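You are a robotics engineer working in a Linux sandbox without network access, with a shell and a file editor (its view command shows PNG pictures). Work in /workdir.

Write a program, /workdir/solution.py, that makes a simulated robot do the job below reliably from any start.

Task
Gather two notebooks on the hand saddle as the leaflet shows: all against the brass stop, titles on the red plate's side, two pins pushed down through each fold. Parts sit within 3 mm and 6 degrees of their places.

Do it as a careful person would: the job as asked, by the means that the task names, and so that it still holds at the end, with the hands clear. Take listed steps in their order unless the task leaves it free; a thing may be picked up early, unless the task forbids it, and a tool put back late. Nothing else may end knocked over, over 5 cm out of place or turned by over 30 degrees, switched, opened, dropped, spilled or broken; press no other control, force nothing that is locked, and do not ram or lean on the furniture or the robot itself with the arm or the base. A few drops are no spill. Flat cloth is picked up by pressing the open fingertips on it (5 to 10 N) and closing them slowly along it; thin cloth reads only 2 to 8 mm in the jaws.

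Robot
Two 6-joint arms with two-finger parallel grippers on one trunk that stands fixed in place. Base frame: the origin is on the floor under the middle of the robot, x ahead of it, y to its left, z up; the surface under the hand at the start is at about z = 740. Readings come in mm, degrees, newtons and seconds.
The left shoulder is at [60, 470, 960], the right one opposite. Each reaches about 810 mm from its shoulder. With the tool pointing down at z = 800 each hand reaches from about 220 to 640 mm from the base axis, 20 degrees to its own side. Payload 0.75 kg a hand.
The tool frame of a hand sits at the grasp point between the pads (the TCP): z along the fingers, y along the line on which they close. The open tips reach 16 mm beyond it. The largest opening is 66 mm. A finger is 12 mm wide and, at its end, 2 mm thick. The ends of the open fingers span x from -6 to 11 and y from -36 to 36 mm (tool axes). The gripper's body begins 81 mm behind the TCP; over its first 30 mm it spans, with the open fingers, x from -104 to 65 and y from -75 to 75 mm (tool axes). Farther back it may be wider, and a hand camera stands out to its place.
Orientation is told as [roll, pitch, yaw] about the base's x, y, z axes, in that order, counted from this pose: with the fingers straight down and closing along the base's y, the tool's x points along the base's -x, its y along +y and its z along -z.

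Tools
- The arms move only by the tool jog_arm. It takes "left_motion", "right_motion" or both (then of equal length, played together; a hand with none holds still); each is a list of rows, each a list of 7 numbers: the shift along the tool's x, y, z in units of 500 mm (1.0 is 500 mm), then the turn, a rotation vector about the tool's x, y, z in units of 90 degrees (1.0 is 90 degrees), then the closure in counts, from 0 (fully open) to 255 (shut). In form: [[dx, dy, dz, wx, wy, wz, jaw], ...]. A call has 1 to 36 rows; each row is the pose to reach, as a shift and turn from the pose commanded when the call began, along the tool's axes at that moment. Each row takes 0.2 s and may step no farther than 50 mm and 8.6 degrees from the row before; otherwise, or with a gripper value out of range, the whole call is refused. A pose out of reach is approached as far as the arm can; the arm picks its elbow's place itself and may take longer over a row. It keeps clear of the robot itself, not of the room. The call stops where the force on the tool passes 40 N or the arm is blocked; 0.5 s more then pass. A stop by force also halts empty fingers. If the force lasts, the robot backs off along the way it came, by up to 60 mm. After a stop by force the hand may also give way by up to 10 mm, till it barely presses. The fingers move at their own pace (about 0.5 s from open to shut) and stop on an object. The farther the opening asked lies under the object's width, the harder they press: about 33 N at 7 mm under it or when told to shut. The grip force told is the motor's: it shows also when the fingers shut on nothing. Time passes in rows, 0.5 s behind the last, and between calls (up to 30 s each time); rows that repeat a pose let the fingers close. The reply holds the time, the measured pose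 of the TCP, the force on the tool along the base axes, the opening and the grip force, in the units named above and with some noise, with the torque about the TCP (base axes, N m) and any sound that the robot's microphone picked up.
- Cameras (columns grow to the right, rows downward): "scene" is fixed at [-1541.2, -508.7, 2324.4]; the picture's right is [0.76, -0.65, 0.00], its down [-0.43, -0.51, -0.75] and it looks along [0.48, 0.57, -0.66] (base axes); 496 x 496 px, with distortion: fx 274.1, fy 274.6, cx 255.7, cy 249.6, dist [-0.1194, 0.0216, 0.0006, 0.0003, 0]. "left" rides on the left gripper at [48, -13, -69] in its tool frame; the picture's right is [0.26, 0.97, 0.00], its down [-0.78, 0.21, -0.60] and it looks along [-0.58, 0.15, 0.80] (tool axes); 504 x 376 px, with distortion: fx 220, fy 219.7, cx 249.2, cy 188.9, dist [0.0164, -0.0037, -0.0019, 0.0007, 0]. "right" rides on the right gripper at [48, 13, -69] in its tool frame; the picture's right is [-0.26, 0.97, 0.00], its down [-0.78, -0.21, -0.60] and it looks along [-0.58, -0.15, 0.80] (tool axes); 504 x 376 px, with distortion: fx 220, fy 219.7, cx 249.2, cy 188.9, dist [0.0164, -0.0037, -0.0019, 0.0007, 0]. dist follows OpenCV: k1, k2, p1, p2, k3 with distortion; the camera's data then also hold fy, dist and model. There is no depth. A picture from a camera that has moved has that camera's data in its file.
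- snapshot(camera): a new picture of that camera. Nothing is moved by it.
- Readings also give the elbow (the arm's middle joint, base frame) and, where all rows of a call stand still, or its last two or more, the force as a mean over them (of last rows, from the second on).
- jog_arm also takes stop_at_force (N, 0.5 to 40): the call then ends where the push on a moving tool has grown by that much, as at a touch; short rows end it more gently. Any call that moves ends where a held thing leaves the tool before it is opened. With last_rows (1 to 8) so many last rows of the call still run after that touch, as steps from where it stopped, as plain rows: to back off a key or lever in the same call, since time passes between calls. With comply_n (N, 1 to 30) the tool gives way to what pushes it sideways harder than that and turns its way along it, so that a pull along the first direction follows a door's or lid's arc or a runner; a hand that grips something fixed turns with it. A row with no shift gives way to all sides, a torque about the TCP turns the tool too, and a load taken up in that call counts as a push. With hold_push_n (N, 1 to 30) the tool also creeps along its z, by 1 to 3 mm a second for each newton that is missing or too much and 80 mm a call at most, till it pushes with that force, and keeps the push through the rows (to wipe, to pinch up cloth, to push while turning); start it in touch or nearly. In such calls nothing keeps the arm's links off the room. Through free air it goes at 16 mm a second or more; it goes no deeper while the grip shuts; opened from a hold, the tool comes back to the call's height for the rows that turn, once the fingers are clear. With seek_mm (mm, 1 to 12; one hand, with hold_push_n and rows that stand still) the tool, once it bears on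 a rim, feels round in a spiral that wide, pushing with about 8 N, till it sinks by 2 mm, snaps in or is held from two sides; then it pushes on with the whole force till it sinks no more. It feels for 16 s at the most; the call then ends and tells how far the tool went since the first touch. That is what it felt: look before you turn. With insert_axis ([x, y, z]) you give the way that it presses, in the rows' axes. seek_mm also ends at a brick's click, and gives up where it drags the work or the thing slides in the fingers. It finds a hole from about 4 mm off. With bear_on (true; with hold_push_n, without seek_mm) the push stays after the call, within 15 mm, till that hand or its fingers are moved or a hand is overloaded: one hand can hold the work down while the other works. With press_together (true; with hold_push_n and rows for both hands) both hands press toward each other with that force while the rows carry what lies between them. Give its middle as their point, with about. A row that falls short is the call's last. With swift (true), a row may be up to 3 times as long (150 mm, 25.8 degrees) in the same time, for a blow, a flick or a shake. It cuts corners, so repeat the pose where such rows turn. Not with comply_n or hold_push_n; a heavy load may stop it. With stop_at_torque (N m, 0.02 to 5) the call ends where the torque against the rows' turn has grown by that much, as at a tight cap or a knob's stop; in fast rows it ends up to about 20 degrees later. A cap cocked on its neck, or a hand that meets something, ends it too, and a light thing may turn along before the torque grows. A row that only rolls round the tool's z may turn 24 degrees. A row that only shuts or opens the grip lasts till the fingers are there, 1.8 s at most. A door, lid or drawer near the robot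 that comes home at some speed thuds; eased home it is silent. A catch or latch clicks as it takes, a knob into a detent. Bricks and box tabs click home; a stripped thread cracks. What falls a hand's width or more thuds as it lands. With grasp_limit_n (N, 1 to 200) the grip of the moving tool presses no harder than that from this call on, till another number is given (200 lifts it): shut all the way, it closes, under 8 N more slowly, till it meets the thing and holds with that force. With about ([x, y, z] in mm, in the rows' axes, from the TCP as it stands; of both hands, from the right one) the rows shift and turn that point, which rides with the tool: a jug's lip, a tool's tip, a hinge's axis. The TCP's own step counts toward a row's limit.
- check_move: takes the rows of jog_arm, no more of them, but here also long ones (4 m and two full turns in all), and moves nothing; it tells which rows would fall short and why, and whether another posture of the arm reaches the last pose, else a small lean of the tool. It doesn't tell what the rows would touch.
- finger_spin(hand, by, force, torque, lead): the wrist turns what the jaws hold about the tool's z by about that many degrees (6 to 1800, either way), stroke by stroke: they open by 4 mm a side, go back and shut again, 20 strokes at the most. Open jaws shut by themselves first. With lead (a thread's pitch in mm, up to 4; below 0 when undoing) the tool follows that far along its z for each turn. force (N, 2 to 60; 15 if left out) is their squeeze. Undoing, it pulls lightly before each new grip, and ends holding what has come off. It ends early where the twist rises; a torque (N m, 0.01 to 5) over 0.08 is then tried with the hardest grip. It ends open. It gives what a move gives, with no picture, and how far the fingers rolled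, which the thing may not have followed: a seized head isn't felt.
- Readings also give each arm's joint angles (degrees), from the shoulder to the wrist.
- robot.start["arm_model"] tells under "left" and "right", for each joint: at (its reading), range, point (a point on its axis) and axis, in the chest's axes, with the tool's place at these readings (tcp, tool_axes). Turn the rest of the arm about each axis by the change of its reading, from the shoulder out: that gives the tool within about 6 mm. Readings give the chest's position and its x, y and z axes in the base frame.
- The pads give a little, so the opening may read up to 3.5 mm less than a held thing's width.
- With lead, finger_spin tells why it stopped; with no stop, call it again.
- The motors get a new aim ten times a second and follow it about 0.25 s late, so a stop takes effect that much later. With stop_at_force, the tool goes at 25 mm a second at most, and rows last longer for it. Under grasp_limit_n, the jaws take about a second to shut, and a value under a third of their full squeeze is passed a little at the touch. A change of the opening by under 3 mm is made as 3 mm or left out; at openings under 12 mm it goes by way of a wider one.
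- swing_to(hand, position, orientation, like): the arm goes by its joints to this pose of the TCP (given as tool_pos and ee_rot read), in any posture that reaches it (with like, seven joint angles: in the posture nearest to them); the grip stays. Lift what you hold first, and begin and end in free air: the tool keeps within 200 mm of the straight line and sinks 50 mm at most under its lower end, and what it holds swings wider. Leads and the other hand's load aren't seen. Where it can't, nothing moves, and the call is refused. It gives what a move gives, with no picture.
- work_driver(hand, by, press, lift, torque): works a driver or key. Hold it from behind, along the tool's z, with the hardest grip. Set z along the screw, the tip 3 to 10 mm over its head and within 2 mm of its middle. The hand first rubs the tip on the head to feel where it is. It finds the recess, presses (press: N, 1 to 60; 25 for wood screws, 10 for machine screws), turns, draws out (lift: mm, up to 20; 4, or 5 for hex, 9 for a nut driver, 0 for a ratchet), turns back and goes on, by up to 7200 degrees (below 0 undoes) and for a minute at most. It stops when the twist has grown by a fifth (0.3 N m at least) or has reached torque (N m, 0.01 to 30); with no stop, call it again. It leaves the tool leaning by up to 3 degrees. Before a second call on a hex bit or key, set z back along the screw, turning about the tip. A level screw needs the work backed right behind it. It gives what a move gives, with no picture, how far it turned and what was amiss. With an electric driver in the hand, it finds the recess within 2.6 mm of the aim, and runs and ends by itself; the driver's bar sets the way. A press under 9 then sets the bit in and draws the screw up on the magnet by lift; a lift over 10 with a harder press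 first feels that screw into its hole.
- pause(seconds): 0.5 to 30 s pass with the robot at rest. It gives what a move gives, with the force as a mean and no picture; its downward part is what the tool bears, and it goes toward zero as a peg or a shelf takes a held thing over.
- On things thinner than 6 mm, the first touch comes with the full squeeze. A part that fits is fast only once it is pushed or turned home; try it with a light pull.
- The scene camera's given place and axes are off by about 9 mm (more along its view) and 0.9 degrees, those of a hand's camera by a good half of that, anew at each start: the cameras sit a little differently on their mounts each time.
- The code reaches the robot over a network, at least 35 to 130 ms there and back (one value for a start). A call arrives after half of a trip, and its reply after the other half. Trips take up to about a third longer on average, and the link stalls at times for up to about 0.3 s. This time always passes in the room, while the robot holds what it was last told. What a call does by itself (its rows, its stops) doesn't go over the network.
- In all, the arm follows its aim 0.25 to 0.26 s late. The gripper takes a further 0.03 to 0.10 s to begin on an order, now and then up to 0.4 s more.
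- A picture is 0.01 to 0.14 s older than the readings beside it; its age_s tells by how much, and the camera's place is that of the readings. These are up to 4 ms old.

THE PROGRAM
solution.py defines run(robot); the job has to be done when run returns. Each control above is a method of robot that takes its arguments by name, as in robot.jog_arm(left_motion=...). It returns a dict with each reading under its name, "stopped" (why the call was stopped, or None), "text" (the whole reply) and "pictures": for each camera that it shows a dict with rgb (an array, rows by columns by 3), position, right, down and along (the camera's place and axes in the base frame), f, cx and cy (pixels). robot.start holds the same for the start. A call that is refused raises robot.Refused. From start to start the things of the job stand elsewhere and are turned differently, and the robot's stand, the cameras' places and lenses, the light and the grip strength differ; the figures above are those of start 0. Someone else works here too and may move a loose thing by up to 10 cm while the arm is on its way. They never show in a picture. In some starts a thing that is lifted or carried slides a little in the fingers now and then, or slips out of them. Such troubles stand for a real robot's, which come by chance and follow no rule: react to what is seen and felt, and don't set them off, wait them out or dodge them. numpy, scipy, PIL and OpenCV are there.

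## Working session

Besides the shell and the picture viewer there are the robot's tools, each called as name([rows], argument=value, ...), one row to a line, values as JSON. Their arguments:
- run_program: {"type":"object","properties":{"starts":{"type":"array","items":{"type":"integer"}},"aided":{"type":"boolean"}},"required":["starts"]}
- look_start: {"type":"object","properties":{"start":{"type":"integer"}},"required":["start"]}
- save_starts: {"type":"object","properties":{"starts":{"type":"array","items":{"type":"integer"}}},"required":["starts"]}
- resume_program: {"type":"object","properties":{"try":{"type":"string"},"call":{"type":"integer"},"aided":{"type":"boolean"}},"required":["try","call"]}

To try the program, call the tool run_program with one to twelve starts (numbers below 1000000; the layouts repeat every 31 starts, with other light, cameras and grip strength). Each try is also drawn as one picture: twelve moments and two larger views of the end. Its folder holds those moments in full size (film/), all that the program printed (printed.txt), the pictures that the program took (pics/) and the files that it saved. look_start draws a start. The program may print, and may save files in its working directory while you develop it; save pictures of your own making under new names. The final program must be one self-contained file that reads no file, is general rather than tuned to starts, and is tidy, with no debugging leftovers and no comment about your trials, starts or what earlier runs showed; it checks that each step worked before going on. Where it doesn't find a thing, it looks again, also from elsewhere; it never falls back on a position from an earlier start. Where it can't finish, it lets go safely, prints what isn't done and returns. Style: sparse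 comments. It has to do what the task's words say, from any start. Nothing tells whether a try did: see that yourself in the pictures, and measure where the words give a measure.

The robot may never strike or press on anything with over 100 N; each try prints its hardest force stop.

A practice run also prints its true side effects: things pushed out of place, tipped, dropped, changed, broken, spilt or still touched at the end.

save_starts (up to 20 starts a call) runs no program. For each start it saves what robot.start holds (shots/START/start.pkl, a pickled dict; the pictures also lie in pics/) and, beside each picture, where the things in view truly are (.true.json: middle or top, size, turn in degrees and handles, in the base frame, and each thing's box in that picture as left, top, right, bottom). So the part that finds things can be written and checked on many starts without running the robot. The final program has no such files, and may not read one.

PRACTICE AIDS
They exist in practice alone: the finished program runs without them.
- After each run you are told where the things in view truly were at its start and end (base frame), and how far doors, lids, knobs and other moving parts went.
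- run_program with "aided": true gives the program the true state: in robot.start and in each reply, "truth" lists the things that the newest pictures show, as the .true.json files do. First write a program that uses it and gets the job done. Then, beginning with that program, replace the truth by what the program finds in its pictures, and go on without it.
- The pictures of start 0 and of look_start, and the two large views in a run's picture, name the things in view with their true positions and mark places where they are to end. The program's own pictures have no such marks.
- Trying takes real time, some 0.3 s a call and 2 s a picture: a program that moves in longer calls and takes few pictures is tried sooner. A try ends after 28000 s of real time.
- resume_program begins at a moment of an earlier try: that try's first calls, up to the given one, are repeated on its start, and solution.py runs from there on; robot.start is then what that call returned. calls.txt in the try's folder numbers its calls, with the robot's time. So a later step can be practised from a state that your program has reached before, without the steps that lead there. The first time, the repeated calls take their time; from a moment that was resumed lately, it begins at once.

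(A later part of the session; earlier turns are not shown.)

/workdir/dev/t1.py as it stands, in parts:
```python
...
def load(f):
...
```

```bash
cd /workdir; for r in 021_start2 023_start2 024_start4 024_start3; do echo "== $r"; grep -h TRIAL runs/$r/notes.txt | sed -E 's/\[[0-9]+\] TRIAL //; s/ +/ /g' | cut -c1-70 | paste -sd';' ; done; sed -n 1,32p dev/g3.py | cut -c1-220
```

```text
== 021_start2
10 18 -30 4 -15 str 575 f 8.4 dz -0.6 False [17.7, 17.4, 0.0];10 18 -30 0 0 str 562 f 8.6 dz -4.1 True [21.3, 21.3, 21.3, 21.3, 'z82;10 18 -30 0 -15 str 562 f 9.4 dz 0.7 False [17.1, 17.1, 0.0];5 18 -30 4 -15 str 574 f 5.2 dz 1.7 False [18.0, 18.0, 0.0];3 18 -30 4 -15 str 572 f 2.8 dz 1.8 False [16.5, 16.5, 0.0];20 18 -30 4 -15 str 571 f 17.2 dz 1.9 False [16.5, 16.5, 0.0];10 30 -30 4 -15 str 570 f 10.0 dz 0.4 False [26.7, 26.7, 6.6];10 10 -30 4 -15 str 572 f 9.7 dz 0.4 False [12.0, 12.0, 0.0];10 18 -30 12 -15 str 592 f 8.4 dz 1.2 False [17.4, 17.4, 0.0];5 18 -30 12 -15 str 586 f 6.0 dz -2.4 False [22.8, 22.5, 6.0];5 30 -30 12 -15 str 578 f 5.1 dz 0.3 False [29.7, 29.7, 15.3]
== 023_start2
white 10 18 0 0 0 0.6 [15.6, 10.0, 0.0];white 10 18 0 0 0 0.1 [16.2, 8.3, 3.0, 't1'];white 10 18 0 0 10 0.5 [15.6, 8.7, 0.0];white 10 18 0 0 -20 0.5 [16.2, 8.2, 0.6];white 20 18 0 0 -20 0.5 [15.6, 17.8, 0.0];white 10 18 0 6 0 0.5 [15.3, 10.1, 0.0];white 10 18 -30 0 0 0.6 [18.6, 10.3, 0.0];white 10 18 -30 0 4 0.5 [18.3, 10.2, 18.0, 't1'];white 10 18 30 0 0 0.5 [16.2, 7.6, 0.0];white 10 18 -30 0 -15 0.5 [17.1, 8.9, 0.0];white 10 18 30 0 15 0.5 [16.2, 8.3, 0.0];white 20 18 -30 0 0 0.6 [17.4, 18.5, 0.0];white 4 18 0 0 0 0.6 [15.3, 5.3, 0.0];white 10 40 0 0 0 0.6 [30.6, 9.7, 30.3, 't1', 30.3, 30.3];white 10 40 -30 0 -15 0.5 [33.3, 8.8, 28.2, 't12'];white 10 6 0 0 0 0.6 [5.7, 11.8, 5.7, 't0',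 0.0];white 10 6 -30 0 -15 0.5 [8.4, 12.7, 0.0];blue 25 18 -30 0 -15 0.5 [17.4, 26.0, 2.4, 't2'];teal 200 18 0 0 0 0.5 [13.5, 26.5, 0.0]
== 024_start4
10 50 0 0 0 39.4 (9N) 18.8;10 44 0 0 0 35.0 (9N) 17.3;10 38 0 0 0 29.6 (8N) 5.8;10 32 0 0 0 27.7 (9N) 8.9;10 26 0 0 0 23.2 (8N) 0.0;10 20 0 0 0 17.2 (8N) 0.7;10 50 -25 0 0 38.9 (8N) 20.2;10 44 -25 0 0 34.3 (9N) 15.7;10 38 -25 0 0 30.7 (9N) 10.7;10 32 -25 0 0 26.0 (8N) 5.2;10 26 -25 0 0 22.1 (8N) 0.0;10 40 0 8 0 31.8 (9N) 9.1;10 40 0 -14 0 33.1 (9N) 8.8;10 40 0 0 15 33.4 (10N) 14.8;5 40 0 0 0 32.8 (3N) 13.3;5 28 0 0 0 24.0 (6N) 2.2;-2 40 0 0 0 32.2 (7N) 29.9;-2 28 0 0 0 23.6 (11N) 21.1;16 40 -25 0 0 30.8 (14N) 8.4
== 024_start3
10 50 0 0 0 38.6 (8N) 38.6 t1 38.6 t0;10 44 0 0 0 34.3 (10N) 34.3 t0 34.3 t1;10 38 0 0 0 29.0 (8N) 29.0 t0 29.0 t0;10 32 0 0 0 24.8 (10N) 24.8 t0 24.8 t0;10 26 0 0 0 20.5 (8N) 20.5 t0 20.5 t0;10 20 0 0 0 18.2 (9N) 18.2 t0 0.0;10 50 -25 0 0 39.6 (9N) 39.6 t0 39.6 t0;10 44 -25 0 0 34.3 (8N) 34.3 t0 34.3 t0;10 38 -25 0 0 30.4 (9N) 30.4 t0 30.4 t1;10 32 -25 0 0 25.1 (9N) 25.1 t0 25.1 t0;10 26 -25 0 0 21.4 (9N) 21.1 t0 21.1 t1;10 40 0 8 0 30.0 (9N) 8.9;10 40 0 -14 0 32.7 (8N) 8.9;10 40 0 0 15 33.0 (9N) 13.2;5 40 0 0 0 32.0 (6N) 12.9;5 28 0 0 0 23.1 (6N) 4.0;-2 40 0 0 0 31.4 (11N) 31.4 t1 31.4 t0;-2 28 0 0 0 24.1 (10N) 24.1 t0 24.1 t1;16 40 -25 0 0 30.0 (16N) 29.4 t0 5.3

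def gather(self,fold,half,layer):
    scene=self.scene
    def G(depth,along,across,off):
        c=np.array([3.2+4.9*np.clip(along/8,-1,1)*-1*SGN,0,16])
        return shift(off,0,FOLD_HEIGHT-depth)@turn(0,across)@turn(1,along)@DOWN@shift(*-c)
    SGN=1
    if apply(G(40,30,0,0),[(-1.7,0,16),(8.1,0,16)])[:,2].min()<FOLD_HEIGHT-41: SGN=-1
    for colour,hand,force,depth,along,across,off,speed in TRIALS:
        arm=self.take_over(hand); fold=max([t for t in scene.things if t.colour==colour],key=lambda t:t.local[1,3]*SIDE[hand]); ob=Obstacles(scene.solids([fold]))
        flip=max((0,180),key=lambda s:(scene.frame(fold)@turn(2,s))[:3,0]@unit(scene.frame(fold)[:3,3]-shoulder(hand)))
        F=lambda: scene.frame(fold)@turn(2,flip)
        g=G(depth,along,across,off)
        if not(np.isfinite(strain(hand,F()@g)) and clearance(hand,F()@g,56,ob,ob)>4): note('skip',force,depth,along,across,off); continue
        arm.jaw=40; (arm.travel if np.linalg.norm((arm.tool-F()@g)[:3,3])>100 else arm.go)(raised(F()@g,depth+12)); self.look(arm,fold,(1,1,3,4,4,1))
        if fold.support<.6: note('lost',fold.support); continue
        arm.go(F()@g,.5); arm.trim(F()@g,tolerance=(1.5,1.5,2.5),tries=2); p0=arm.tool.copy()
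        arm.grip(0,force)
        o=[arm.opening,f"({arm.reply[hand+'_finger_force']:.0f}N dz{arm.tool[2,3]-p0[2,3]:.0f})"]; ok=True
        for h in (8,16,45):
            if ok: ok=arm.go(raised(p0,h),speed if h<40 else .4); o.append(arm.opening)
        if ok:
            arm.snap(); tt=true_thing(fold,scene); o.append(f"t{tt['tilt']}z{tt['centre'][2]-795:.0f}")
            ok=arm.follow(line(arm.tool,raised(p0,75))+line(raised(p0,75),raised(p0,45))[1:],1.0); o.append(arm.opening)
        if ok:
            arm.snap(); o.append(f"t{true_thing(fold,scene)['tilt']}")
            ok=arm.go(raised(p0,(o[0]-arm.opening)/.73+1),.3)
        note('TRIAL',colour,force,depth,along,across,off,speed,*o)
        arm.grip(56); arm.go(raised(p0,depth+12),.5)
    raise EndOfLog
Job.gather=gather
TRIALS=[('blue','right',f,d,al,0,0,s) for f,d,al,s in [(10,8,0,.04),(10,8,-25,.04),(10,8,0,.04),(20,8,0,.04),(5,8,0,.04),(10,30,-45,.1),(10,20,-58,.1),(10,20,35,.1),(16,30,0,.1),(20,30,0,.1)]]+[('purple','right',25,30,0,
```

```bash
cd /workdir; python3 - <<'EOF'
import pickle,glob,numpy as np
for d in sorted(glob.glob('runs/029*')):
    L=pickle.load(open(d+'/log.pkl','rb'))['log']
    f=[(round(r[h+'_finger_force']),r[h+'_opening']) for n,kw,r in L if n=='jog_arm' and not isinstance(r,str) and 'grasp_limit_n' in kw for h in ('left','right') if h+'_motion' in kw]
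    print(d,f[:6],max(f) if f else '')
import json
print(json.load(open('shots/4/pics/000_scene.true.json'))['things'][1])
st=pickle.load(open('shots/4/start.pkl','rb')); print([k for k in st]); print(st['text'][-600:])
EOF
```

```text
runs/029_start17 [(20, 3.8), (21, 4.9), (26, 0.0), (20, 3.5), (7, 16.1), (20, 3.1)] (33, 11.5)
runs/029_start2 [(21, 5.1), (5, 12.3), (22, 5.1), (25, 5.4), (24, 6.0), (22, 3.9)] (26, 5.4)
runs/029_start3 [] 
runs/029_start4 [(17, 0.0), (20, 3.4), (19, 4.7), (20, 5.3), (21, 3.4), (20, 4.4)] (22, 5.5)
runs/029_start5 [(22, 6.5), (20, 4.0), (18, 4.0), (11, 8.3), (20, 4.0), (20, 3.6)] (22, 6.5)
runs/029_start9 [(24, 4.3), (25, 4.3), (21, 5.1), (25, 3.5), (25, 4.3), (25, 2.3)] (26, 3.5)
{'name': 'white folded section', 'centre': [342.0, 315.0, 795.0], 'size': [140.0, 65.0, 86.0], 'yaw': -90.0, 'tilt': 0, 'foot_top_z': [752.0, 838.0], 'box': [106, 235, 118, 248]}
['stopped', 'text', 'time', 'left_tool_pos', 'left_ee_rot', 'left_wrist_force', 'left_wrist_torque', 'left_opening', 'left_finger_force', 'left_joint angles', 'left_elbow', 'right_tool_pos', 'right_ee_rot', 'right_wrist_force', 'right_wrist_torque', 'right_opening', 'right_finger_force', 'right_joint angles', 'right_elbow', 'chest position', 'chest axes', 'pictures', 'arm_model']
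rist_force: [-0.1, 0.0, 1.3]
left_wrist_torque: [-0.05, -0.01, 0.01]
left_opening: 66.0
left_finger_force: 0.2
left_joint angles: [57.5, 44.8, 0.0, 32.5, 0.0, 103.7, 57.1]
left_elbow: [196.0, 256.2, 1131.1]
right_tool_pos: [292.1, -199.3, 1111.1]
right_ee_rot: [-0.6, 0.4, 0.3]
right_wrist_force: [-0.5, 0.1, 0.7]
right_wrist_torque: [0.0, 0.02, 0.0]
right_opening: 66.0
right_finger_force: 0.0
right_joint angles: [49.4, 0.8, 0.0, 79.3, -0.1, 100.7, 49.2]
right_elbow: [102.0, -421.9, 1259.0]
chest position: [-0.2, -0.1, 960.0]
chest axes: [[1.0, 0.0004, 0.0], [-0.0004, 1.0, 0.0], [0.0, 0.0, 1.0]]
```

```bash
cd /workdir && ls && wc -l src/*.py && cat src/a_geom.py
```

```text
dev
pics
runs
shots
solution.py
src
src_v3
src_v4
start0
stats.py
  291 src/a_geom.py
  583 src/b_vision.py
  251 src/c_motion.py
  160 src/d_plan.py
  497 src/e_job.py
 1782 total
"""Gathers two notebooks on the hand saddle and pins them through their folds.

Lengths are in mm and angles in degrees. The hand cameras fit edge models of the
things; one filter keeps their poses together with the errors of both arms.
"""
import copy
from collections import namedtuple

import cv2
import numpy as np
from scipy.ndimage import gaussian_filter1d
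from scipy.optimize import least_squares, linear_sum_assignment
from scipy.spatial import ConvexHull
from scipy.spatial.transform import Rotation

HANDS = ("left", "right")
SIDE = {"left": 1, "right": -1}
TABLE_Z, BOARD_Z = 740.0, 752.0
UPPER_ARM, FOREARM, HAND_LENGTH = np.array([59.55, 0, 300]), 300.0, 199.75
TIP = np.array([3.2, 0, 16])
OPEN = 66.0
REACH = 598.0
JOINT_LOW, JOINT_HIGH = np.array([-175, -104, 2, -175, 0, -175]), np.array([175, 70, 178, 175, 126, 175])

FOLDS = ("section", "cover")
FOLD_LENGTH, FOLD_HEIGHT, FOLD_HOLE = 140.0, 86.0, 35.0
RIDGE_Z, STOP_HALF = 122.4, 4.0
PIN_LENGTH, PIN_HEAD, SHAFT_RADIUS, BLOCK_Z = 60.0, 16.0, 1.2, 774.0
SLOPE = np.tan(np.radians(20))


class Trouble(Exception):
    """A step did not work and may be tried again."""


class Impasse(Exception):
    """The job cannot go on."""


def expect(condition, trouble):
    if not condition:
        raise Trouble(trouble)


# ---------------------------------------------------------------- geometry

def pose(rot=np.eye(3), pos=(0, 0, 0)):
    m = np.eye(4)
    m[:3, :3], m[:3, 3] = rot, pos
    return m


def shift(x=0.0, y=0.0, z=0.0):
    return pose(pos=(x, y, z))


def turn(axis, angle):
    c, s = np.cos(np.radians(angle)), np.sin(np.radians(angle))
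    i, j = (axis + 1) % 3, (axis + 2) % 3
    m = np.eye(4)
    m[i, i], m[i, j], m[j, i], m[j, j] = c, -s, s, c
    return m


def twist(v):
    return pose(Rotation.from_rotvec(v[:3], degrees=True).as_matrix(), v[3:])


def untwist(m):
    return np.r_[Rotation.from_matrix(m[:3, :3]).as_rotvec(degrees=True), m[:3, 3]]


def inv(m):
    return pose(m[:3, :3].T, -m[:3, :3].T @ m[:3, 3])


def apply(m, points):
    return np.asarray(points, float) @ m[:3, :3].T + m[:3, 3]


def blend(a, b, t):
    step = untwist(inv(a) @ b)
    return a @ twist(step * t)


def unit(v):
    return v / np.maximum(np.linalg.norm(v, axis=-1, keepdims=True), 1e-9)


def heading(m):
    return np.degrees(np.arctan2(m[1, 0], m[0, 0]))


def standing(x, y, yaw, z=BOARD_Z):
    return shift(x, y, z) @ turn(2, yaw)


def grid(*axes):
    return np.stack(np.meshgrid(*axes, indexing="ij"), -1).reshape(-1, len(axes)).astype(float)


DOWN = turn(1, 180)


def pointing(pos, yaw, lean=0.0):
    """Tool pose, fingers down; a positive lean takes the wrist to the camera's side."""
    return shift(*pos) @ turn(2, yaw) @ DOWN @ turn(1, -lean)


def shoulder(hand):
    return np.array([60.0, 470.0 * SIDE[hand], 960.0])


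def links(hand, q):
    s = -SIDE[hand]
    upper = shift(*shoulder(hand)) @ turn(2, s * q[0]) @ turn(1, q[1])
    elbow = upper @ shift(*UPPER_ARM) @ turn(1, q[2])
    wrist = elbow @ shift(z=FOREARM) @ turn(2, s * q[3]) @ turn(1, q[4])
    return upper, elbow, wrist, wrist @ turn(2, s * q[5]) @ shift(z=HAND_LENGTH)


def forward(hand, q):
    return links(hand, q)[3]


def wrist_offset(hand, m):
    return m[..., :3, 3] - HAND_LENGTH * m[..., :3, 2] - shoulder(hand)


def stretch(hand, m):
    return np.linalg.norm(wrist_offset(hand, m), axis=-1)


def joints(hand, m):
    """Joint angles, elbow up, for one tool pose or a stack of them."""
    s, w = -SIDE[hand], wrist_offset(hand, m)
    upper, crank = np.linalg.norm(UPPER_ARM), np.arctan2(UPPER_ARM[0], UPPER_ARM[2])
    bend = np.arccos(np.clip(((w * w).sum(-1) - upper ** 2 - FOREARM ** 2) / (2 * upper * FOREARM), -1, 1))
    lift = (np.arctan2(np.hypot(w[..., 0], w[..., 1]), w[..., 2])
            - np.arctan2(FOREARM * np.sin(bend), upper + FOREARM * np.cos(bend)))
    pan = np.arctan2(w[..., 1], w[..., 0])
    r = np.swapaxes(Rotation.from_euler("ZY", np.stack([pan, lift + bend], -1)).as_matrix(), -1, -2) @ m[..., :3, :3]
    return np.degrees(np.stack([s * pan, lift - crank, bend + crank, s * np.arctan2(r[..., 1, 2], r[..., 0, 2]),
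                                np.arccos(np.clip(r[..., 2, 2], -1, 1)), s * np.arctan2(r[..., 2, 1], -r[..., 2, 0])], -1))


def within_reach(hand, m, limit=REACH + 2):
    """The pose, leant about its TCP toward the shoulder as far as is needed to reach it."""
    for _ in range(8):
        excess = stretch(hand, m) - limit
        if excess < 0.05:
            break
        axis = np.cross(m[:3, 2], unit(wrist_offset(hand, m)))
        angle = min(excess / HAND_LENGTH / max(np.linalg.norm(axis), 0.2), 0.3)
        m = pose(Rotation.from_rotvec(unit(axis) * angle).as_matrix() @ m[:3, :3], m[:3, 3])
    return m


def gravity_load(hand, q):
    """Rough weight torque (N m) on each joint."""
    upper, elbow, wrist, tool = links(hand, q)
    masses = [(8.0, upper[:3, 3] / 2 + elbow[:3, 3] / 2), (7.4, elbow[:3, 3] * 0.45 + wrist[:3, 3] * 0.55),
              (7.4, tool[:3, 3] - 120 * tool[:3, 2])]
    load = np.zeros(6)
    for k, (j, link) in enumerate(((1, upper), (2, elbow), (4, wrist))):
        arm = sum(weight * (at - link[:3, 3]) for weight, at in masses[k:])
        load[j] = (arm[0] * link[1, 1] - arm[1] * link[0, 1]) / 1000
    return load


def read_pose(reply, hand):
    rot = Rotation.from_euler("xyz", reply[hand + "_ee_rot"], degrees=True).as_matrix()
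    return pose(rot, reply[hand + "_tool_pos"]) @ DOWN


def camera_pose(picture):
    u, _, vt = np.linalg.svd(np.array([picture["right"], picture["down"], picture["along"]], float).T)
    return pose(u @ vt, picture["position"])


def climb(score, mean, spread, rounds=8, count=600):
    """Cross-entropy search for the arguments with the highest score."""
    rng = np.random.default_rng(0)
    mean, spread = np.array(mean, float), np.array(spread, float)
    best, top, floor = mean, -np.inf, spread * 0.03
    for _ in range(rounds):
        tries = mean + rng.normal(size=(count, len(mean))) * spread
        tries[0] = best
        scores = score(tries)
        order = np.argsort(-scores)
        best, top = tries[order[0]], scores[order[0]]
        elite = tries[order[:max(8, count // 30)]]
        mean, spread = elite[:len(elite) // 2].mean(0), 0.8 * elite.std(0) + 0.15 * spread + floor
    return best, top


# ---------------------------------------------------------------- shapes

class Shape:
    """Edges with the normals of their two faces, the triangles that hide things, and convex hulls."""

    def __init__(self, *prisms):
        self.edges, self.face_a, self.face_b, self.crease, self.triangles = (
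            np.concatenate(part) for part in zip(*prisms))
        self.hulls = [hull(part[0].reshape(-1, 3)) for part in prisms]


def hull(points):
    """Rows of normal and offset, so that the largest product with a point is about its distance."""
    normals = np.unique(np.r_[ConvexHull(points).equations[:, :3], np.eye(3), -np.eye(3)].round(5), axis=0)
    return np.c_[normals, -(points @ normals.T).max(0)]


def prism(profile, x0, x1, place=np.eye(4), creases=(True, True), caps=True):
    a = np.array(profile, float)
    b, n = np.roll(a, -1, 0), len(a)
    normal = unit(np.c_[np.zeros(n), (b - a)[:, 1], -(b - a)[:, 0]]) @ place[:3, :3].T
    along = np.tile(place[:3, 0], (n, 1))
    a0, a1, b0, b1 = (apply(place, np.c_[np.full(n, x), p]) for p in (a, b) for x in (x0, x1))
    edges = np.concatenate([np.stack(pair, 1) for pair in ((a0, a1), (a0, b0), (a1, b1))])
    triangles = [np.stack((a0, a1, b1), 1), np.stack((a0, b1, b0), 1)]
    if caps:
        triangles += [np.array([(p[0], p[i], p[i + 1]) for i in range(1, n - 1)]) for p in (a0, a1)]
    return (edges, np.r_[normal, normal, normal], np.r_[np.roll(normal, 1, 0), -along, along],
            np.repeat(creases, (n, 2 * n)), np.concatenate(triangles))


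def mirrored(half):
    return list(half) + [(-y, z) for y, z in half[::-1] if y]


def fold_shape(foot, card):
    outline = mirrored([(foot - card * 0.94, 0), (foot, card * 0.34), (1.41, 85.0), (0.83, 85.75), (0, FOLD_HEIGHT)])
    return Shape(prism(outline + [(0, 84.4)], -FOLD_LENGTH / 2, FOLD_LENGTH / 2, creases=(False, False), caps=False))


def ring(radius, count=16):
    angles = np.arange(count) * 2 * np.pi / count
    return np.c_[np.cos(angles), np.sin(angles)] * radius


SHAPES = {
    "board": Shape(prism(mirrored([(160, -12), (160, 0)]), -420, 420)),
    "saddle": Shape(prism(mirrored([(54.6, 0), (54.6, 12.6)]), -164.4, 164.4),
                    prism(mirrored([(40.7, 12.6), (1.3, RIDGE_Z)]), -154.8, 154.8),
                    prism(mirrored([(52.5, 12.6), (7.1, 144)]), -3.7, 3.7)),
    "section": fold_shape(32.4, 1.2),
    "cover": fold_shape(32.0, 0.9),
    "pin": Shape(prism(ring(6.4), -PIN_HEAD + 0.15, -0.15, turn(1, -90), creases=(False, False))),
}
TABLE = np.array([(0, 0, 1, -TABLE_Z)])
LEAFLET = hull(grid((-230, 230), (235, 420), (-12, 280)))
PIN_BLOCK = hull(grid((-12, 12), (-12, 12), (-PIN_LENGTH, -38)))


def hidden(eye, points, triangles):
    rays, a = points - eye, triangles[:, 0]
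    e1, e2, s = triangles[:, 1] - a, triangles[:, 2] - a, eye - a
    det = -rays @ np.cross(e1, e2).T
    det[np.abs(det) < 1e-9] = 1e-9
    q = np.cross(s, e1)
    u, v, t = rays @ np.cross(e2, s).T / det, rays @ q.T / det, (e2 * q).sum(1) / det
    ahead = (1 - t) * np.linalg.norm(rays, axis=1)[:, None] > 1.0
    return ((u >= 0) & (v >= 0) & (u + v <= 1) & (t > 0) & ahead).any(1)


def finger_hulls(opening):
    """Convex pieces of both fingers, in the tool's frame."""
    blade = [(-1.7, 0, 16), (8.1, 0, 16), (8.1, 2.5, 16), (-1.7, 2.5, 16),
             (-24, 5.8, -45), (20.5, 5.8, -45), (20.5, 28.5, -45), (-24, 28.5, -45)]
    root = [(-19, 4.5, -30), (17.5, 4.5, -30), (17.5, 22, -30), (10, 38, -42), (0, 45, -52),
            (-30, 6, -70), (22, 6, -70), (20, 52, -70), (-30, 52, -70)]
    return [(np.array(piece, float) + (0, opening / 2 - 0.2, 0)) * (1, s, 1) for s in (1, -1) for piece in (blade, root)]


BODY_BOXES = [grid(*spans) for spans in (((-32, 32), (-75, 75), (-111, -72)), ((-104, 65), (-32, 32), (-125, -81)),
                                         ((34, 66), (-32, 32), (-81, -58)), ((-42, 42), (-42, 42), (-235, -125)))]


def finger_outline(opening):
    """Points on the outline of both fingertips, their tangents and a point inside the finger."""
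    y = opening / 2 - 0.2
    lines = [((-1.7, y, 16), (-14.65, y + 3.5, -19), 12), ((-1.7, y, 16), (8.1, y, 16), 5),
             ((8.1, y + 2.33, 16), (13.1, y + 13.1, -9), 12)]
    rows = []
    for s in (1, -1):
        for a, b, count in lines:
            a, b = np.multiply(a, (1, s, 1)), np.multiply(b, (1, s, 1))
            rows += [(a + t * (b - a), unit(b - a), (3, s * (y + 2), 2)) for t in np.linspace(0.15, 0.85, count)]
    return [np.array(column, float) for column in zip(*rows)]
```

```bash
cd /workdir && cat src/e_job.py
```

```text
# ---------------------------------------------------------------- the job

LAYERS = (("white", "white"), ("yellow", "yellow"), ("blue", "blue"), ("teal", "purple"))
STOCK = ([("board", "wood"), ("saddle", "steel")] + [("section", colour) for pair in LAYERS[:3] for colour in pair]
         + [("cover", colour) for colour in LAYERS[3]] + [("pin", "red")] * 4)
SEAT_HEIGHTS = (41.0, 45.0, 49.0, 53.0)
FOLD_CENTRE = STOP_HALF + FOLD_LENGTH / 2
HOLES = [half * (FOLD_CENTRE + out) for out in (-FOLD_HOLE, FOLD_HOLE) for half in (1, -1)]
HOLE_Z, PIN_SEAT_Z = SEAT_HEIGHTS[-1] + FOLD_HEIGHT, 157.0
FOLD_GRIP, SPINE = 20, 3.7
SURE, LIKELY = 1.15, 0.9

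# Doubts about a pose: three turns, then three shifts.
LOOSE = {"board": (0.03, 0.03, 3, 10, 10, 0.1), "saddle": (0.05, 0.05, 2, 4, 4, 0.1), "pin": (2, 2, 0, 3, 3, 1),
         "section": (3, 2, 2, 3, 3, 2), "cover": (3, 2, 2, 3, 3, 2)}
FOLD_SLIDE, PIN_SLIDE = (1.2, 1.2, 0.3, 1, 0.1, 0.4), (0.7, 0.7, 0, 0.2, 0.2, 0.3)


def outlooks(hand, variant):
    g, (dx, dy, yaw) = SIDE[hand], ((0, 0, 0), (-30, -45, -35), (15, 40, 30))[variant % 3]
    return [within_reach(hand, pointing((x + dx, (y + dy) * g, z), (turned + yaw) * g, lean), 585)
            for x, y, z, turned, lean in ((330, 300, 1090, 5, -10), (480, 330, 1080, 5, -15),
                                          (400, 330, 1080, -70, -10), (370, 90, 1050, -10, 0))]


def parking(hand):
    return pointing((300, 430 * SIDE[hand], 1080), -72 * SIDE[hand], -10)


class Job:
    def __init__(self, robot):
        self.robot, self.scene = robot, Scene(STOCK)
        self.arms = {hand: Arm(robot, self.scene, hand) for hand in HANDS}
        self.board, self.saddle, *self.parts = self.scene.things
        self.stacks, self.pins = {-1: [], 1: []}, []
        self.rounds, self.slippery = 0, True

    @property
    def done(self):
        return self.stacks[-1] + self.stacks[1] + self.pins

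    def loose(self, colour=None):
        busy = self.done + [arm.held for arm in self.arms.values()]
        return [t for t in self.parts if t not in busy and colour in (None, t.colour)]

    def on_saddle(self, thing):
        return inv(self.scene.frame(self.saddle)) @ self.scene.frame(thing)

    def other(self, arm):
        return self.arms[HANDS[arm.hand == "left"]]

    def look(self, arm, thing=None, spread=None):
        expect(arm.holds or not arm.held, f"the {arm.held} slipped out")
        view = arm.snap()
        self.scene.observe(view, [thing])
        note(*odd(self, thing))
        if thing:
            self.scene.track(view, thing, spread)
        return view

    def park(self, arm):
        if np.linalg.norm(arm.tool[:3, 3] - parking(arm.hand)[:3, 3]) > 60:
            arm.travel(parking(arm.hand), 1.2)

    def take_over(self, hand):
        self.park(self.other(self.arms[hand]))
        return self.arms[hand]

    # ------------------------------------------------------------ finding

    def look_round(self):
        scene, views = self.scene, []
        for arm in (arm for arm in self.arms.values() if not arm.held):
            own = []
            if arm.opening < OPEN - 2:
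                arm.grip(OPEN)
            for m in outlooks(arm.hand, self.rounds):
                arm.swing(m)
                own.append(arm.snap())
            arm.swing(parking(arm.hand))
            if arm.hand not in scene.mounts:
                scene.mounts[arm.hand] = fit_mount(own, arm.nominal_mount)
                for view in own:
                    view.mask_fingers(scene.mounts[arm.hand])
            views += own
        self.rounds += 1
        return views

    def assign(self, things, found):
        """Gives the best of the found poses to the things that were nearest to them."""
        found = [item for item in distinct(found, 18 if things[0].kind == "pin" else 38) if item[0] > LIKELY][:len(things)]
        ways = np.array([np.linalg.norm(t.local[:3, 3] - m[:3, 3]) ** 0.5 for t in things for _, m in found])
        for thing in things:
            thing.score = 0.0
        for i, j in zip(*linear_sum_assignment(ways.reshape(len(things), -1))):
            thing, (things[i].score, m) = things[i], found[j]
            agreement = m[:3, 0] @ thing.local[:3, 0]
            thing.facing *= abs(agreement) > 0.7
            self.scene.put(thing, m @ turn(2, 180 * (agreement < 0)), LOOSE[thing.kind])

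    def locate(self, views):
        """Finds the saddle and all loose things anew."""
        scene, doubt = self.scene, self.scene.cov.copy()
        for view in views:
            scene.observe(view, scene.things[1:])
        for view in views:
            scene.aim(view)
        scene.cov, centre = doubt, self.board.local[:2, 3]
        tops = ("steel", *(stack[-1].colour for stack in self.stacks.values() if stack))
        self.assign([self.saddle], search(views, "saddle", tops, centre, 1))
        saddle, bare = scene.frame(self.saddle), [scene.masked(view, self.done) for view in views]
        for kind, colour in dict.fromkeys((t.kind, t.colour) for t in self.loose()):
            things = self.loose(colour)
            found = search(bare, kind, colour, centre, len(things), BOARD_Z + PIN_LENGTH * (kind == "pin"))
            for place in self.next_places(colour):
                m = saddle @ place
                found.append(refine(views, template(kind, colour), (*m[:2, 3], heading(m)), m[2, 3], 5, kind in FOLDS))
            self.assign(things, found)
        for view in views:
            scene.observe(view, [t for t in self.parts if not t.score])
        for thing in [t for t in self.loose() if t.kind == "cover"] + ([] if self.done else [self.saddle]):
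            for view in views:
                scene.aim(view)
                scene.judge_facing(view, thing)
            if thing.facing < 0:
                scene.turn_round(thing)

    def next_places(self, colour):
        """Where on the saddle a part of this colour may have landed."""
        if colour == "red":
            return [shift(x, 0, PIN_SEAT_Z) for x in HOLES[len(self.pins):][:1] if len(self.done) >= 8]
        return [shift(half * (FOLD_CENTRE + gap), 0, SEAT_HEIGHTS[len(stack)]) for half, stack in self.stacks.items()
                for gap in (3, 25, 50) if len(stack) < len(LAYERS) and LAYERS[len(stack)][half > 0] == colour]

    def survey(self):
        """Looks over the board, and from further places while anything is in doubt."""
        scene, views, first = self.scene, [], not self.rounds
        wanted = [self.saddle] + ([] if any(arm.held for arm in self.arms.values()) else self.loose())
        for _ in range(3):
            views += self.look_round()
            now = dict(scene.readings)
            if first:
                scene.reset()
                scene.put(self.board, find_board(scene, views), LOOSE["board"])
            self.locate(views)
            scene.readings.update(now)
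            note("survey", [round(t.facing, 1) for t in scene.things if t.kind in ("saddle", "cover")], [round(t.score, 1) for t in scene.things[1:]])
            if all(t.score > SURE and (t.facing > 0.8 or t.kind in ("section", "pin")) for t in wanted):
                break
        if not self.saddle.score:
            raise Impasse("the saddle is not to be seen")

    def confirm_saddle(self, arm):
        """Judges by the last picture or, where a load hid the saddle in it, by one of the parked hand."""
        things = [self.saddle] + [stack[-1] for stack in self.stacks.values() if stack and stack[-1].tracked]
        if sum(t.samples for t in things) < 30:
            self.look(self.other(arm))
        samples = sum(t.samples for t in things)
        note("saddle", samples, round(sum(t.samples * t.support for t in things) / max(samples, 1), 2))
        expect(samples < 30 or sum(t.samples * t.support for t in things) > 0.5 * samples, "the saddle is not where it was")

    # ------------------------------------------------------------ folds

    def seat(self, fold, half):
        """The fold's place in the saddle's frame; a section may face either way."""
        turned = fold.kind == "section" and self.on_saddle(fold)[0, 0] < 0
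        return shift(half * FOLD_CENTRE, 0, SEAT_HEIGHTS[len(self.stacks[half])]) @ turn(2, 180 * turned)

    def gap(self, fold, half):
        return half * self.on_saddle(fold)[0, 3] - FOLD_CENTRE

    def goals(self, fold, half):
        """Poses to let go at, with their costs: also farther out on the saddle, and rolled about the ridge."""
        ridge = self.scene.frame(self.saddle) @ shift(*self.seat(fold, half)[:3, 3]) @ shift(z=FOLD_HEIGHT)
        return [(extra + (roll / 8) ** 2, ridge @ shift(half * gap) @ turn(0, roll) @ turn(2, flip) @ shift(z=-FOLD_HEIGHT))
                for gap, extra in ((3, 0), (24, 1.5), (42, 2.5)) for roll in range(-24, 25, 6)
                for flip in ((0,) if fold.kind == "cover" else (0, 180))]

    def sight(self, arm, fold, spread=(1, 1, 1, 2, 2, 1)):
        view = self.look(arm, fold, spread)
        check("pick", self, fold)
        expect(fold.support > 0.6, f"the {fold} is not where it was")
        if fold.kind == "cover":
            self.scene.judge_facing(view, fold)
            note("facing", round(fold.facing, 1))
            expect(fold.facing > 0, f"the {fold} faces the other way")

    def approach(self, arm, fold, grasp):
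        """Brings the open fingers down on both sides of the ridge."""
        arm.open_to(FOLD_OPENING)
        arm.travel(raised(self.scene.frame(fold) @ grasp, 65))
        for height in (24, 0):
            self.sight(arm, fold)
            expect(arm.go(raised(self.scene.frame(fold) @ grasp, height), 0.4), f"the way to the {fold} is blocked")

    def pinch(self, arm, fold, grasp):
        """Takes a fold by its very spine, as the slanted leaves squeeze out of a grip. The opening tells the depth.

        Slippery leaves are taken a little lower and let slide till the spine catches.
        """
        scene, level = self.scene, 0.0
        for attempt in range(12):
            self.sight(arm, fold, (0.5, 0.5, 0.5, 1, 1, 0.3))
            low, aim, high = (4.25, 5.4, 7.2) if self.slippery else (3.15 if attempt < 6 else 2.3, SPINE, 4.25)
            spine = scene.frame(fold) @ grasp
            arm.trim(raised(spine, level + (SPINE - aim) / (2 * SLOPE)), tolerance=(1.5, 1.5, 1.2 if self.slippery else 0.5))
            arm.grip(0, FOLD_GRIP)
            closed, opening = arm.tool, arm.opening
            depth = max((opening - SPINE) / (2 * SLOPE), -3.5)
            level = np.clip((level + (apply(closed, TIP) - apply(spine, TIP))[2] + depth) / 2, -7, 7)
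            note("pinch", self.slippery, opening, "level", round(level, 1))
            if low < opening < high:
                arm.go(raised(closed, 8), 0.08)
                note("lifted", arm.opening)
                if arm.holds and arm.opening < 4.25:
                    return self.take(arm, fold, raised(closed, depth), (apply(grasp, TIP)[0], 0, FOLD_HEIGHT - PINCH_DEPTH),
                                     (3, 2, 2, 1.5, 0.5, 1.5))
                self.slippery = not arm.holds
                if arm.holds:
                    arm.go(closed, 0.1, free=False)
            arm.grip(16)
        raise Trouble(f"the fingers get no hold of the {fold}")

    def take(self, arm, thing, tool, point, spread):
        """Notes that the fingers, at this pose, have centred a point of the thing between them."""
        thing.origin = self.scene.frame(thing)
        local = inv(tool) @ thing.origin
        local[1, 3] -= apply(local, point)[1]
        self.scene.put(thing, local, spread, arm.hand)
        arm.held = thing

    def release(self, arm, place, parent=None):
        thing, arm.held = arm.held, None
        self.scene.put(thing, place, np.zeros(6), parent)
        arm.grip(PIN_OPENING if thing.kind == "pin" else FOLD_OPENING)

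    def watch_fold(self, arm, fold):
        self.look(arm, fold, FOLD_SLIDE)
        check("held", self, fold)
        expect(fold.support > 0.5, f"the {fold} has shifted in the fingers")

    def hang(self, arm, fold, half, plan):
        scene, saddle, top = self.scene, self.scene.frame(self.saddle), self.seat(fold, half)[2, 3] + FOLD_HEIGHT
        planned = inv(saddle) @ plan.goal
        wide = abs(planned[0, 3]) - FOLD_CENTRE
        slant = (planned @ plan.grasp)[:3, :3]

        def tool(gap, height):
            rot = slant @ fold.local[:3, :3]
            rot = Rotation.from_rotvec(np.cross(rot[:, 0], planned[:3, 0])).as_matrix() @ rot
            ridge = pose(rot, (half * (FOLD_CENTRE + gap), 0, top))
            return scene.frame(self.saddle) @ ridge @ shift(z=height - FOLD_HEIGHT) @ inv(fold.local)

        arm.travel(tool(max(wide, 22), 108), 0.7)
        self.watch_fold(arm, fold)
        self.confirm_saddle(arm)
        arm.go(tool(max(wide, 16), 62), 0.35)
        self.watch_fold(arm, fold)
        arm.go(tool(max(wide, 9), 22), 0.2, free=False)
        for gap, height in ((max(wide, 7), 6), (-2.5, 4)) if wide < 10 else ((wide, 4),):
            if arm.holds:
                self.watch_fold(arm, fold)
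                arm.go(tool(gap, height), 0.12, free=False)
        if arm.holds:
            arm.go(raised(arm.tool, -3), 0.12, free=False)
        self.release(arm, shift(half * np.clip(self.gap(fold, half), 0.5, 60)) @ self.seat(fold, half), self.saddle)
        self.leave(arm, fold, half)

    def leave(self, arm, fold, half):
        """Rises from a fold on the saddle and looks where it has come to rest."""
        self.scene.loosen(self.saddle, (0, 0, 0.2, 1.2, 0.5, 0))
        for lower in self.stacks[half]:
            lower.tracked = False
        above = raised(arm.tool, 50)
        inward = pose(pos=-half * 35 * self.scene.frame(self.saddle)[:3, 0]) @ above
        arm.follow(line(arm.tool, above) + line(above, inward)[1:], 0.6)
        self.look(arm, fold, (0.5, 0.5, 0.3, 2.5, 0.3, 1.2))
        check("left", self, fold)
        expect(fold.support > 0.55, f"the {fold} did not settle on the saddle")

    def slide(self, fold, half):
        """Draws a fold that hangs on the saddle up to the stop."""
        scene, seat = self.scene, self.seat(fold, half)
        plan = plan_carry(scene, fold, scene.frame(fold), [(0, scene.frame(self.saddle) @ seat)], DRAGS)
        note("slide plan", fold, plan.hand, round(plan.cost, 1), describe(plan.grasp))
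        expect(plan.hand, f"the {fold} cannot be reached")
        arm = self.take_over(plan.hand)
        self.approach(arm, fold, plan.grasp)
        self.sight(arm, fold, (0.5, 0.5, 0.5, 1, 1, 0.3))
        arm.trim(scene.frame(fold) @ plan.grasp, tolerance=(1.5, 1.5, 2.5))
        arm.grip(0, 6)
        way = scene.frame(self.saddle)[:3, :3] @ (-half * (self.gap(fold, half) + 3.5), 0, 1.5)
        arm.go(pose(pos=way) @ arm.tool, 0.12, free=False)
        arm.grip(FOLD_OPENING)
        scene.put(fold, shift(half * 0.5) @ seat, np.zeros(6), self.saddle)
        self.leave(arm, fold, half)

    def set_down(self, arm, place):
        thing = arm.held
        arm.travel(raised(place @ inv(thing.local), 30), 0.7)
        self.look(arm, thing, FOLD_SLIDE)
        arm.go(raised(place @ inv(thing.local), -1), 0.2, free=False)
        self.release(arm, place)
        arm.go(raised(arm.tool, 60), 0.6)
        self.look(arm, thing, (1, 1, 3, 4, 4, 1))
        check("set", self, thing)

    def carry(self, fold, half):
        """Takes a fold to the saddle or, where no hand can, to a better place on the board."""
        scene, goals = self.scene, self.goals(fold, half)
        direct = plan_carry(scene, fold, scene.frame(fold), goals)
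        relay = plan_relay(scene, fold, goals) if direct.cost > 5 else direct
        plan = direct if direct.cost <= relay.cost + 3 else relay
        note("plan", fold, half, plan.hand, round(direct.cost, 1), round(relay.cost, 1), describe(plan.grasp), plan.hand and untwist(inv(scene.frame(self.saddle)) @ plan.goal))
        expect(plan.hand, f"the {fold} cannot be reached")
        arm = self.take_over(plan.hand)
        self.approach(arm, fold, plan.grasp)
        self.pinch(arm, fold, plan.grasp)
        arm.go(raised(arm.tool, 45), 1.2)
        self.watch_fold(arm, fold)
        if plan is direct:
            self.hang(arm, fold, half, plan)
        else:
            self.set_down(arm, plan.goal)

    def gather(self, fold, half):
        """Brings a fold nearer to its place; tells whether it is there."""
        if not fold.score:
            raise Impasse(f"the {fold} is not to be seen standing")
        off, gap = untwist(inv(self.seat(fold, half)) @ self.on_saddle(fold)), self.gap(fold, half)
        astride = np.abs(off[:3]).max() < 4 and np.abs(off[4:]).max() < 3.5 and -3 < gap < 70
        if astride and gap < 1.5 and fold.parent is self.saddle:
            return True
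        (self.slide if astride else self.carry)(fold, half)

    # ------------------------------------------------------------ pins

    def pick_pin(self, arm, pin, take):
        scene = self.scene
        grasp = shift(*-scene.frame(pin)[:3, 3]) @ take

        def tool(height):
            return shift(*scene.frame(pin)[:3, 3]) @ raised(grasp, height)

        scene.put(pin, shift(*pin.local[:3, 3]), (3, 3, 0, 3, 3, 0.7))
        arm.open_to(PIN_OPENING)
        arm.travel(tool(60))
        for height, spread in ((28, 1), (0, 1), (None, 0.5)):
            self.look(arm, pin, (spread, spread, 0, spread, spread, 0.1))
            check("pick", self, pin)
            expect(pin.support > 0.55, "a pin is not where it was")
            if height is not None:
                expect(arm.go(tool(height), 0.4), "the way to a pin is blocked")
        arm.trim(tool(0), tolerance=(0.8, 0.8, 2))
        arm.grip(0, 200)
        note("grip", arm.opening)
        expect(8 < arm.opening < 27, "the fingers missed a pin")
        self.take(arm, pin, arm.tool, (0, 0, -PIN_GRIP_DEPTH), (3, 3, 0, 1, 1, 1))
        arm.go(raised(arm.tool, 40), 0.2)
        self.look(arm, pin, PIN_SLIDE)
        check("held", self, pin)

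    def insert(self, arm, x, push):
        scene, pin, helper = self.scene, arm.held, self.other(arm)

        def hole():
            return apply(scene.frame(self.saddle), (x, 0, HOLE_Z))

        def tool(height):
            """Holds the pin upright with its tip this far along the way that it will sink."""
            held, way = push @ pin.local, arm.sink_axes(hole())[2]
            upright = Rotation.from_rotvec(np.cross(held[:3, 2], (0, 0, 1))).as_matrix() @ held[:3, :3]
            arc = max(height + 2, 0) * way * (1, 1, 0) / way[2]
            return pose(upright, hole() + arc + (0, 0, PIN_LENGTH + height)) @ inv(pin.local)

        def point():
            return apply(pin.local, (0, 0, -PIN_LENGTH))

        def watch(tag):
            """The tip's offset from the hole, in the saddle's axes."""
            self.look(arm, pin, PIN_SLIDE)
            if post is not None:
                self.look(helper, pin, np.multiply(PIN_SLIDE, 0.5))
            note(tag, pin.shaft_seen, "tip", apply(self.on_saddle(pin), (0, 0, -PIN_LENGTH)) - (x, 0, HOLE_Z), arm.force[2])
            return apply(self.on_saddle(pin), (0, 0, -PIN_LENGTH)) - (x, 0, HOLE_Z)

        arm.travel(tool(30))
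        self.look(arm, pin, np.multiply(PIN_SLIDE, 2))
        self.confirm_saddle(arm)
        own = unit(((push @ scene.mounts[arm.hand])[:3, 3] - hole()) * (1, 1, 0))
        post = viewpoint(scene, helper.hand, hole() + (0, 0, 12), lambda d: (d @ own / 0.3) ** 2 + ((d[:, 2] - 0.35) / 0.25) ** 2,
                         160, arm_solids(arm.hand, tool(0)) + arm_solids(arm.hand, tool(-42)))
        if post is not None:
            helper.open_to(OPEN)
            helper.travel(post)
            self.look(helper, pin, PIN_SLIDE)
        for attempt in range(7):
            expect(attempt < 6, "a pin does not find its hole")
            arm.go(tool(9), 0.2)
            for _ in range(8):
                height = watch("near")[2]
                miss = apply(tool(height), point()) - apply(arm.tool, point())
                if np.linalg.norm(miss) < 0.8 and 1.5 < height < 15:
                    break
                arm.trim(tool(8), point(), (0.55, 0.55, 5), 8, arm.sink_axes(hole()))
            arm.sink(apply(arm.tool, point())[2] - hole()[2] + 12)
            off = watch("sunk")
            if off[2] < -6 and abs(off[1]) < 2.9 and abs(off[0]) < 3.5:
                break
            note("MISS")
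        for height in (-25, -47):
            arm.go(tool(height), 0.1, free=False)
        self.release(arm, shift(x, 0, PIN_SEAT_Z), self.saddle)
        arm.go(raised(arm.tool, 35), 0.4)
        self.look(arm, pin, (1, 1, 0, 0.7, 0.7, 1.5))
        check("done", self, pin)
        arm.go(raised(arm.tool, 30), 0.6)
        expect(pin.support > 0.55 and np.linalg.norm(pin.local[:3, 3] - (x, 0, PIN_SEAT_Z)) < 4, "a pin is not down in its hole")
        self.pins.append(pin)

    def fasten(self, x):
        scene, seat = self.scene, self.scene.frame(self.saddle) @ shift(x, 0, PIN_SEAT_Z)
        arm = next((arm for arm in self.arms.values() if arm.held), None)
        if arm:
            push = best_pin_grasp(scene, arm.hand, arm.held, seat, self.pin_lean, 50, 12)[1]
        else:
            pins = [t for t in self.loose("red") if t.score]
            if not pins:
                raise Impasse("no pin is to be seen")
            pins = [t for t in pins if np.linalg.norm(t.local[:3, 3] - seat[:3, 3]) < 30] or pins
            cost, hand, pin, self.pin_lean, take, push = plan_pin(scene, pins, seat)
            note("pin plan", x, hand, round(cost, 1), hand and describe(inv(scene.frame(self.saddle)) @ push))
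            expect(hand, "a pin or its hole cannot be reached")
            arm = self.take_over(hand)
            self.pick_pin(arm, pin, take)
        expect(push is not None, "a hole cannot be reached")
        self.insert(arm, x, push)
        return True

    # ------------------------------------------------------------ the whole

    def free_hands(self, keep=()):
        """Puts back what the hands still hold, but for the kinds to keep, and parks them."""
        for arm in sorted(self.arms.values(), key=lambda arm: bool(arm.held)):
            if arm.held and not arm.holds:
                self.release(arm, self.scene.frame(arm.held))
            elif arm.held and arm.held.kind not in keep:
                self.set_down(arm, arm.held.origin)
            elif not arm.held and arm.opening < PIN_OPENING - 2:
                arm.grip(PIN_OPENING)
            self.park(arm)
        for thing in self.loose():
            if thing.parent:
                self.scene.put(thing, self.scene.frame(thing), LOOSE[thing.kind])

    def persist(self, step, *arguments):
        """Repeats a step till it is done; after a mishap everything is looked for again."""
        mishaps = []
        for _ in range(12):
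            try:
                if mishaps and mishaps[-1]:
                    self.free_hands(keep=("pin",))
                    self.survey()
                    mishaps.append(None)
                if step(*arguments):
                    return
            except (Trouble, self.robot.Refused) as trouble:
                note("TROUBLE", trouble)
                mishaps.append(trouble)
        raise Impasse(next((trouble for trouble in mishaps[::-1] if trouble), "a fold does not come up to the stop"))

    def work(self):
        self.arms["right"].swing(parking("right"))
        self.survey()
        scene = self.scene
        left_half = 1 if scene.frame(self.saddle)[1, 0] > 0 else -1
        for layer, colours in enumerate(LAYERS):
            for half in (left_half, -left_half)[::1 if layer % 2 else -1]:
                fold = max(self.loose(colours[half > 0]), key=lambda t: t.local[1, 3] * half * left_half)
                self.persist(self.gather, fold, half)
                self.stacks[half].append(fold)
        for x in HOLES:
            self.persist(self.fasten, x)


def run(robot):
    job = Job(robot)
    try:
        job.work()
    except (Trouble, Impasse, robot.Refused) as reason:
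        print(f"Not done, as {reason}. Still to place:", ", ".join(str(t) for t in job.parts if t not in job.done))
    for _ in range(3):
        try:
            return job.free_hands()
        except (Trouble, robot.Refused) as reason:
            print(f"The hands are not clear yet, as {reason}.")
```

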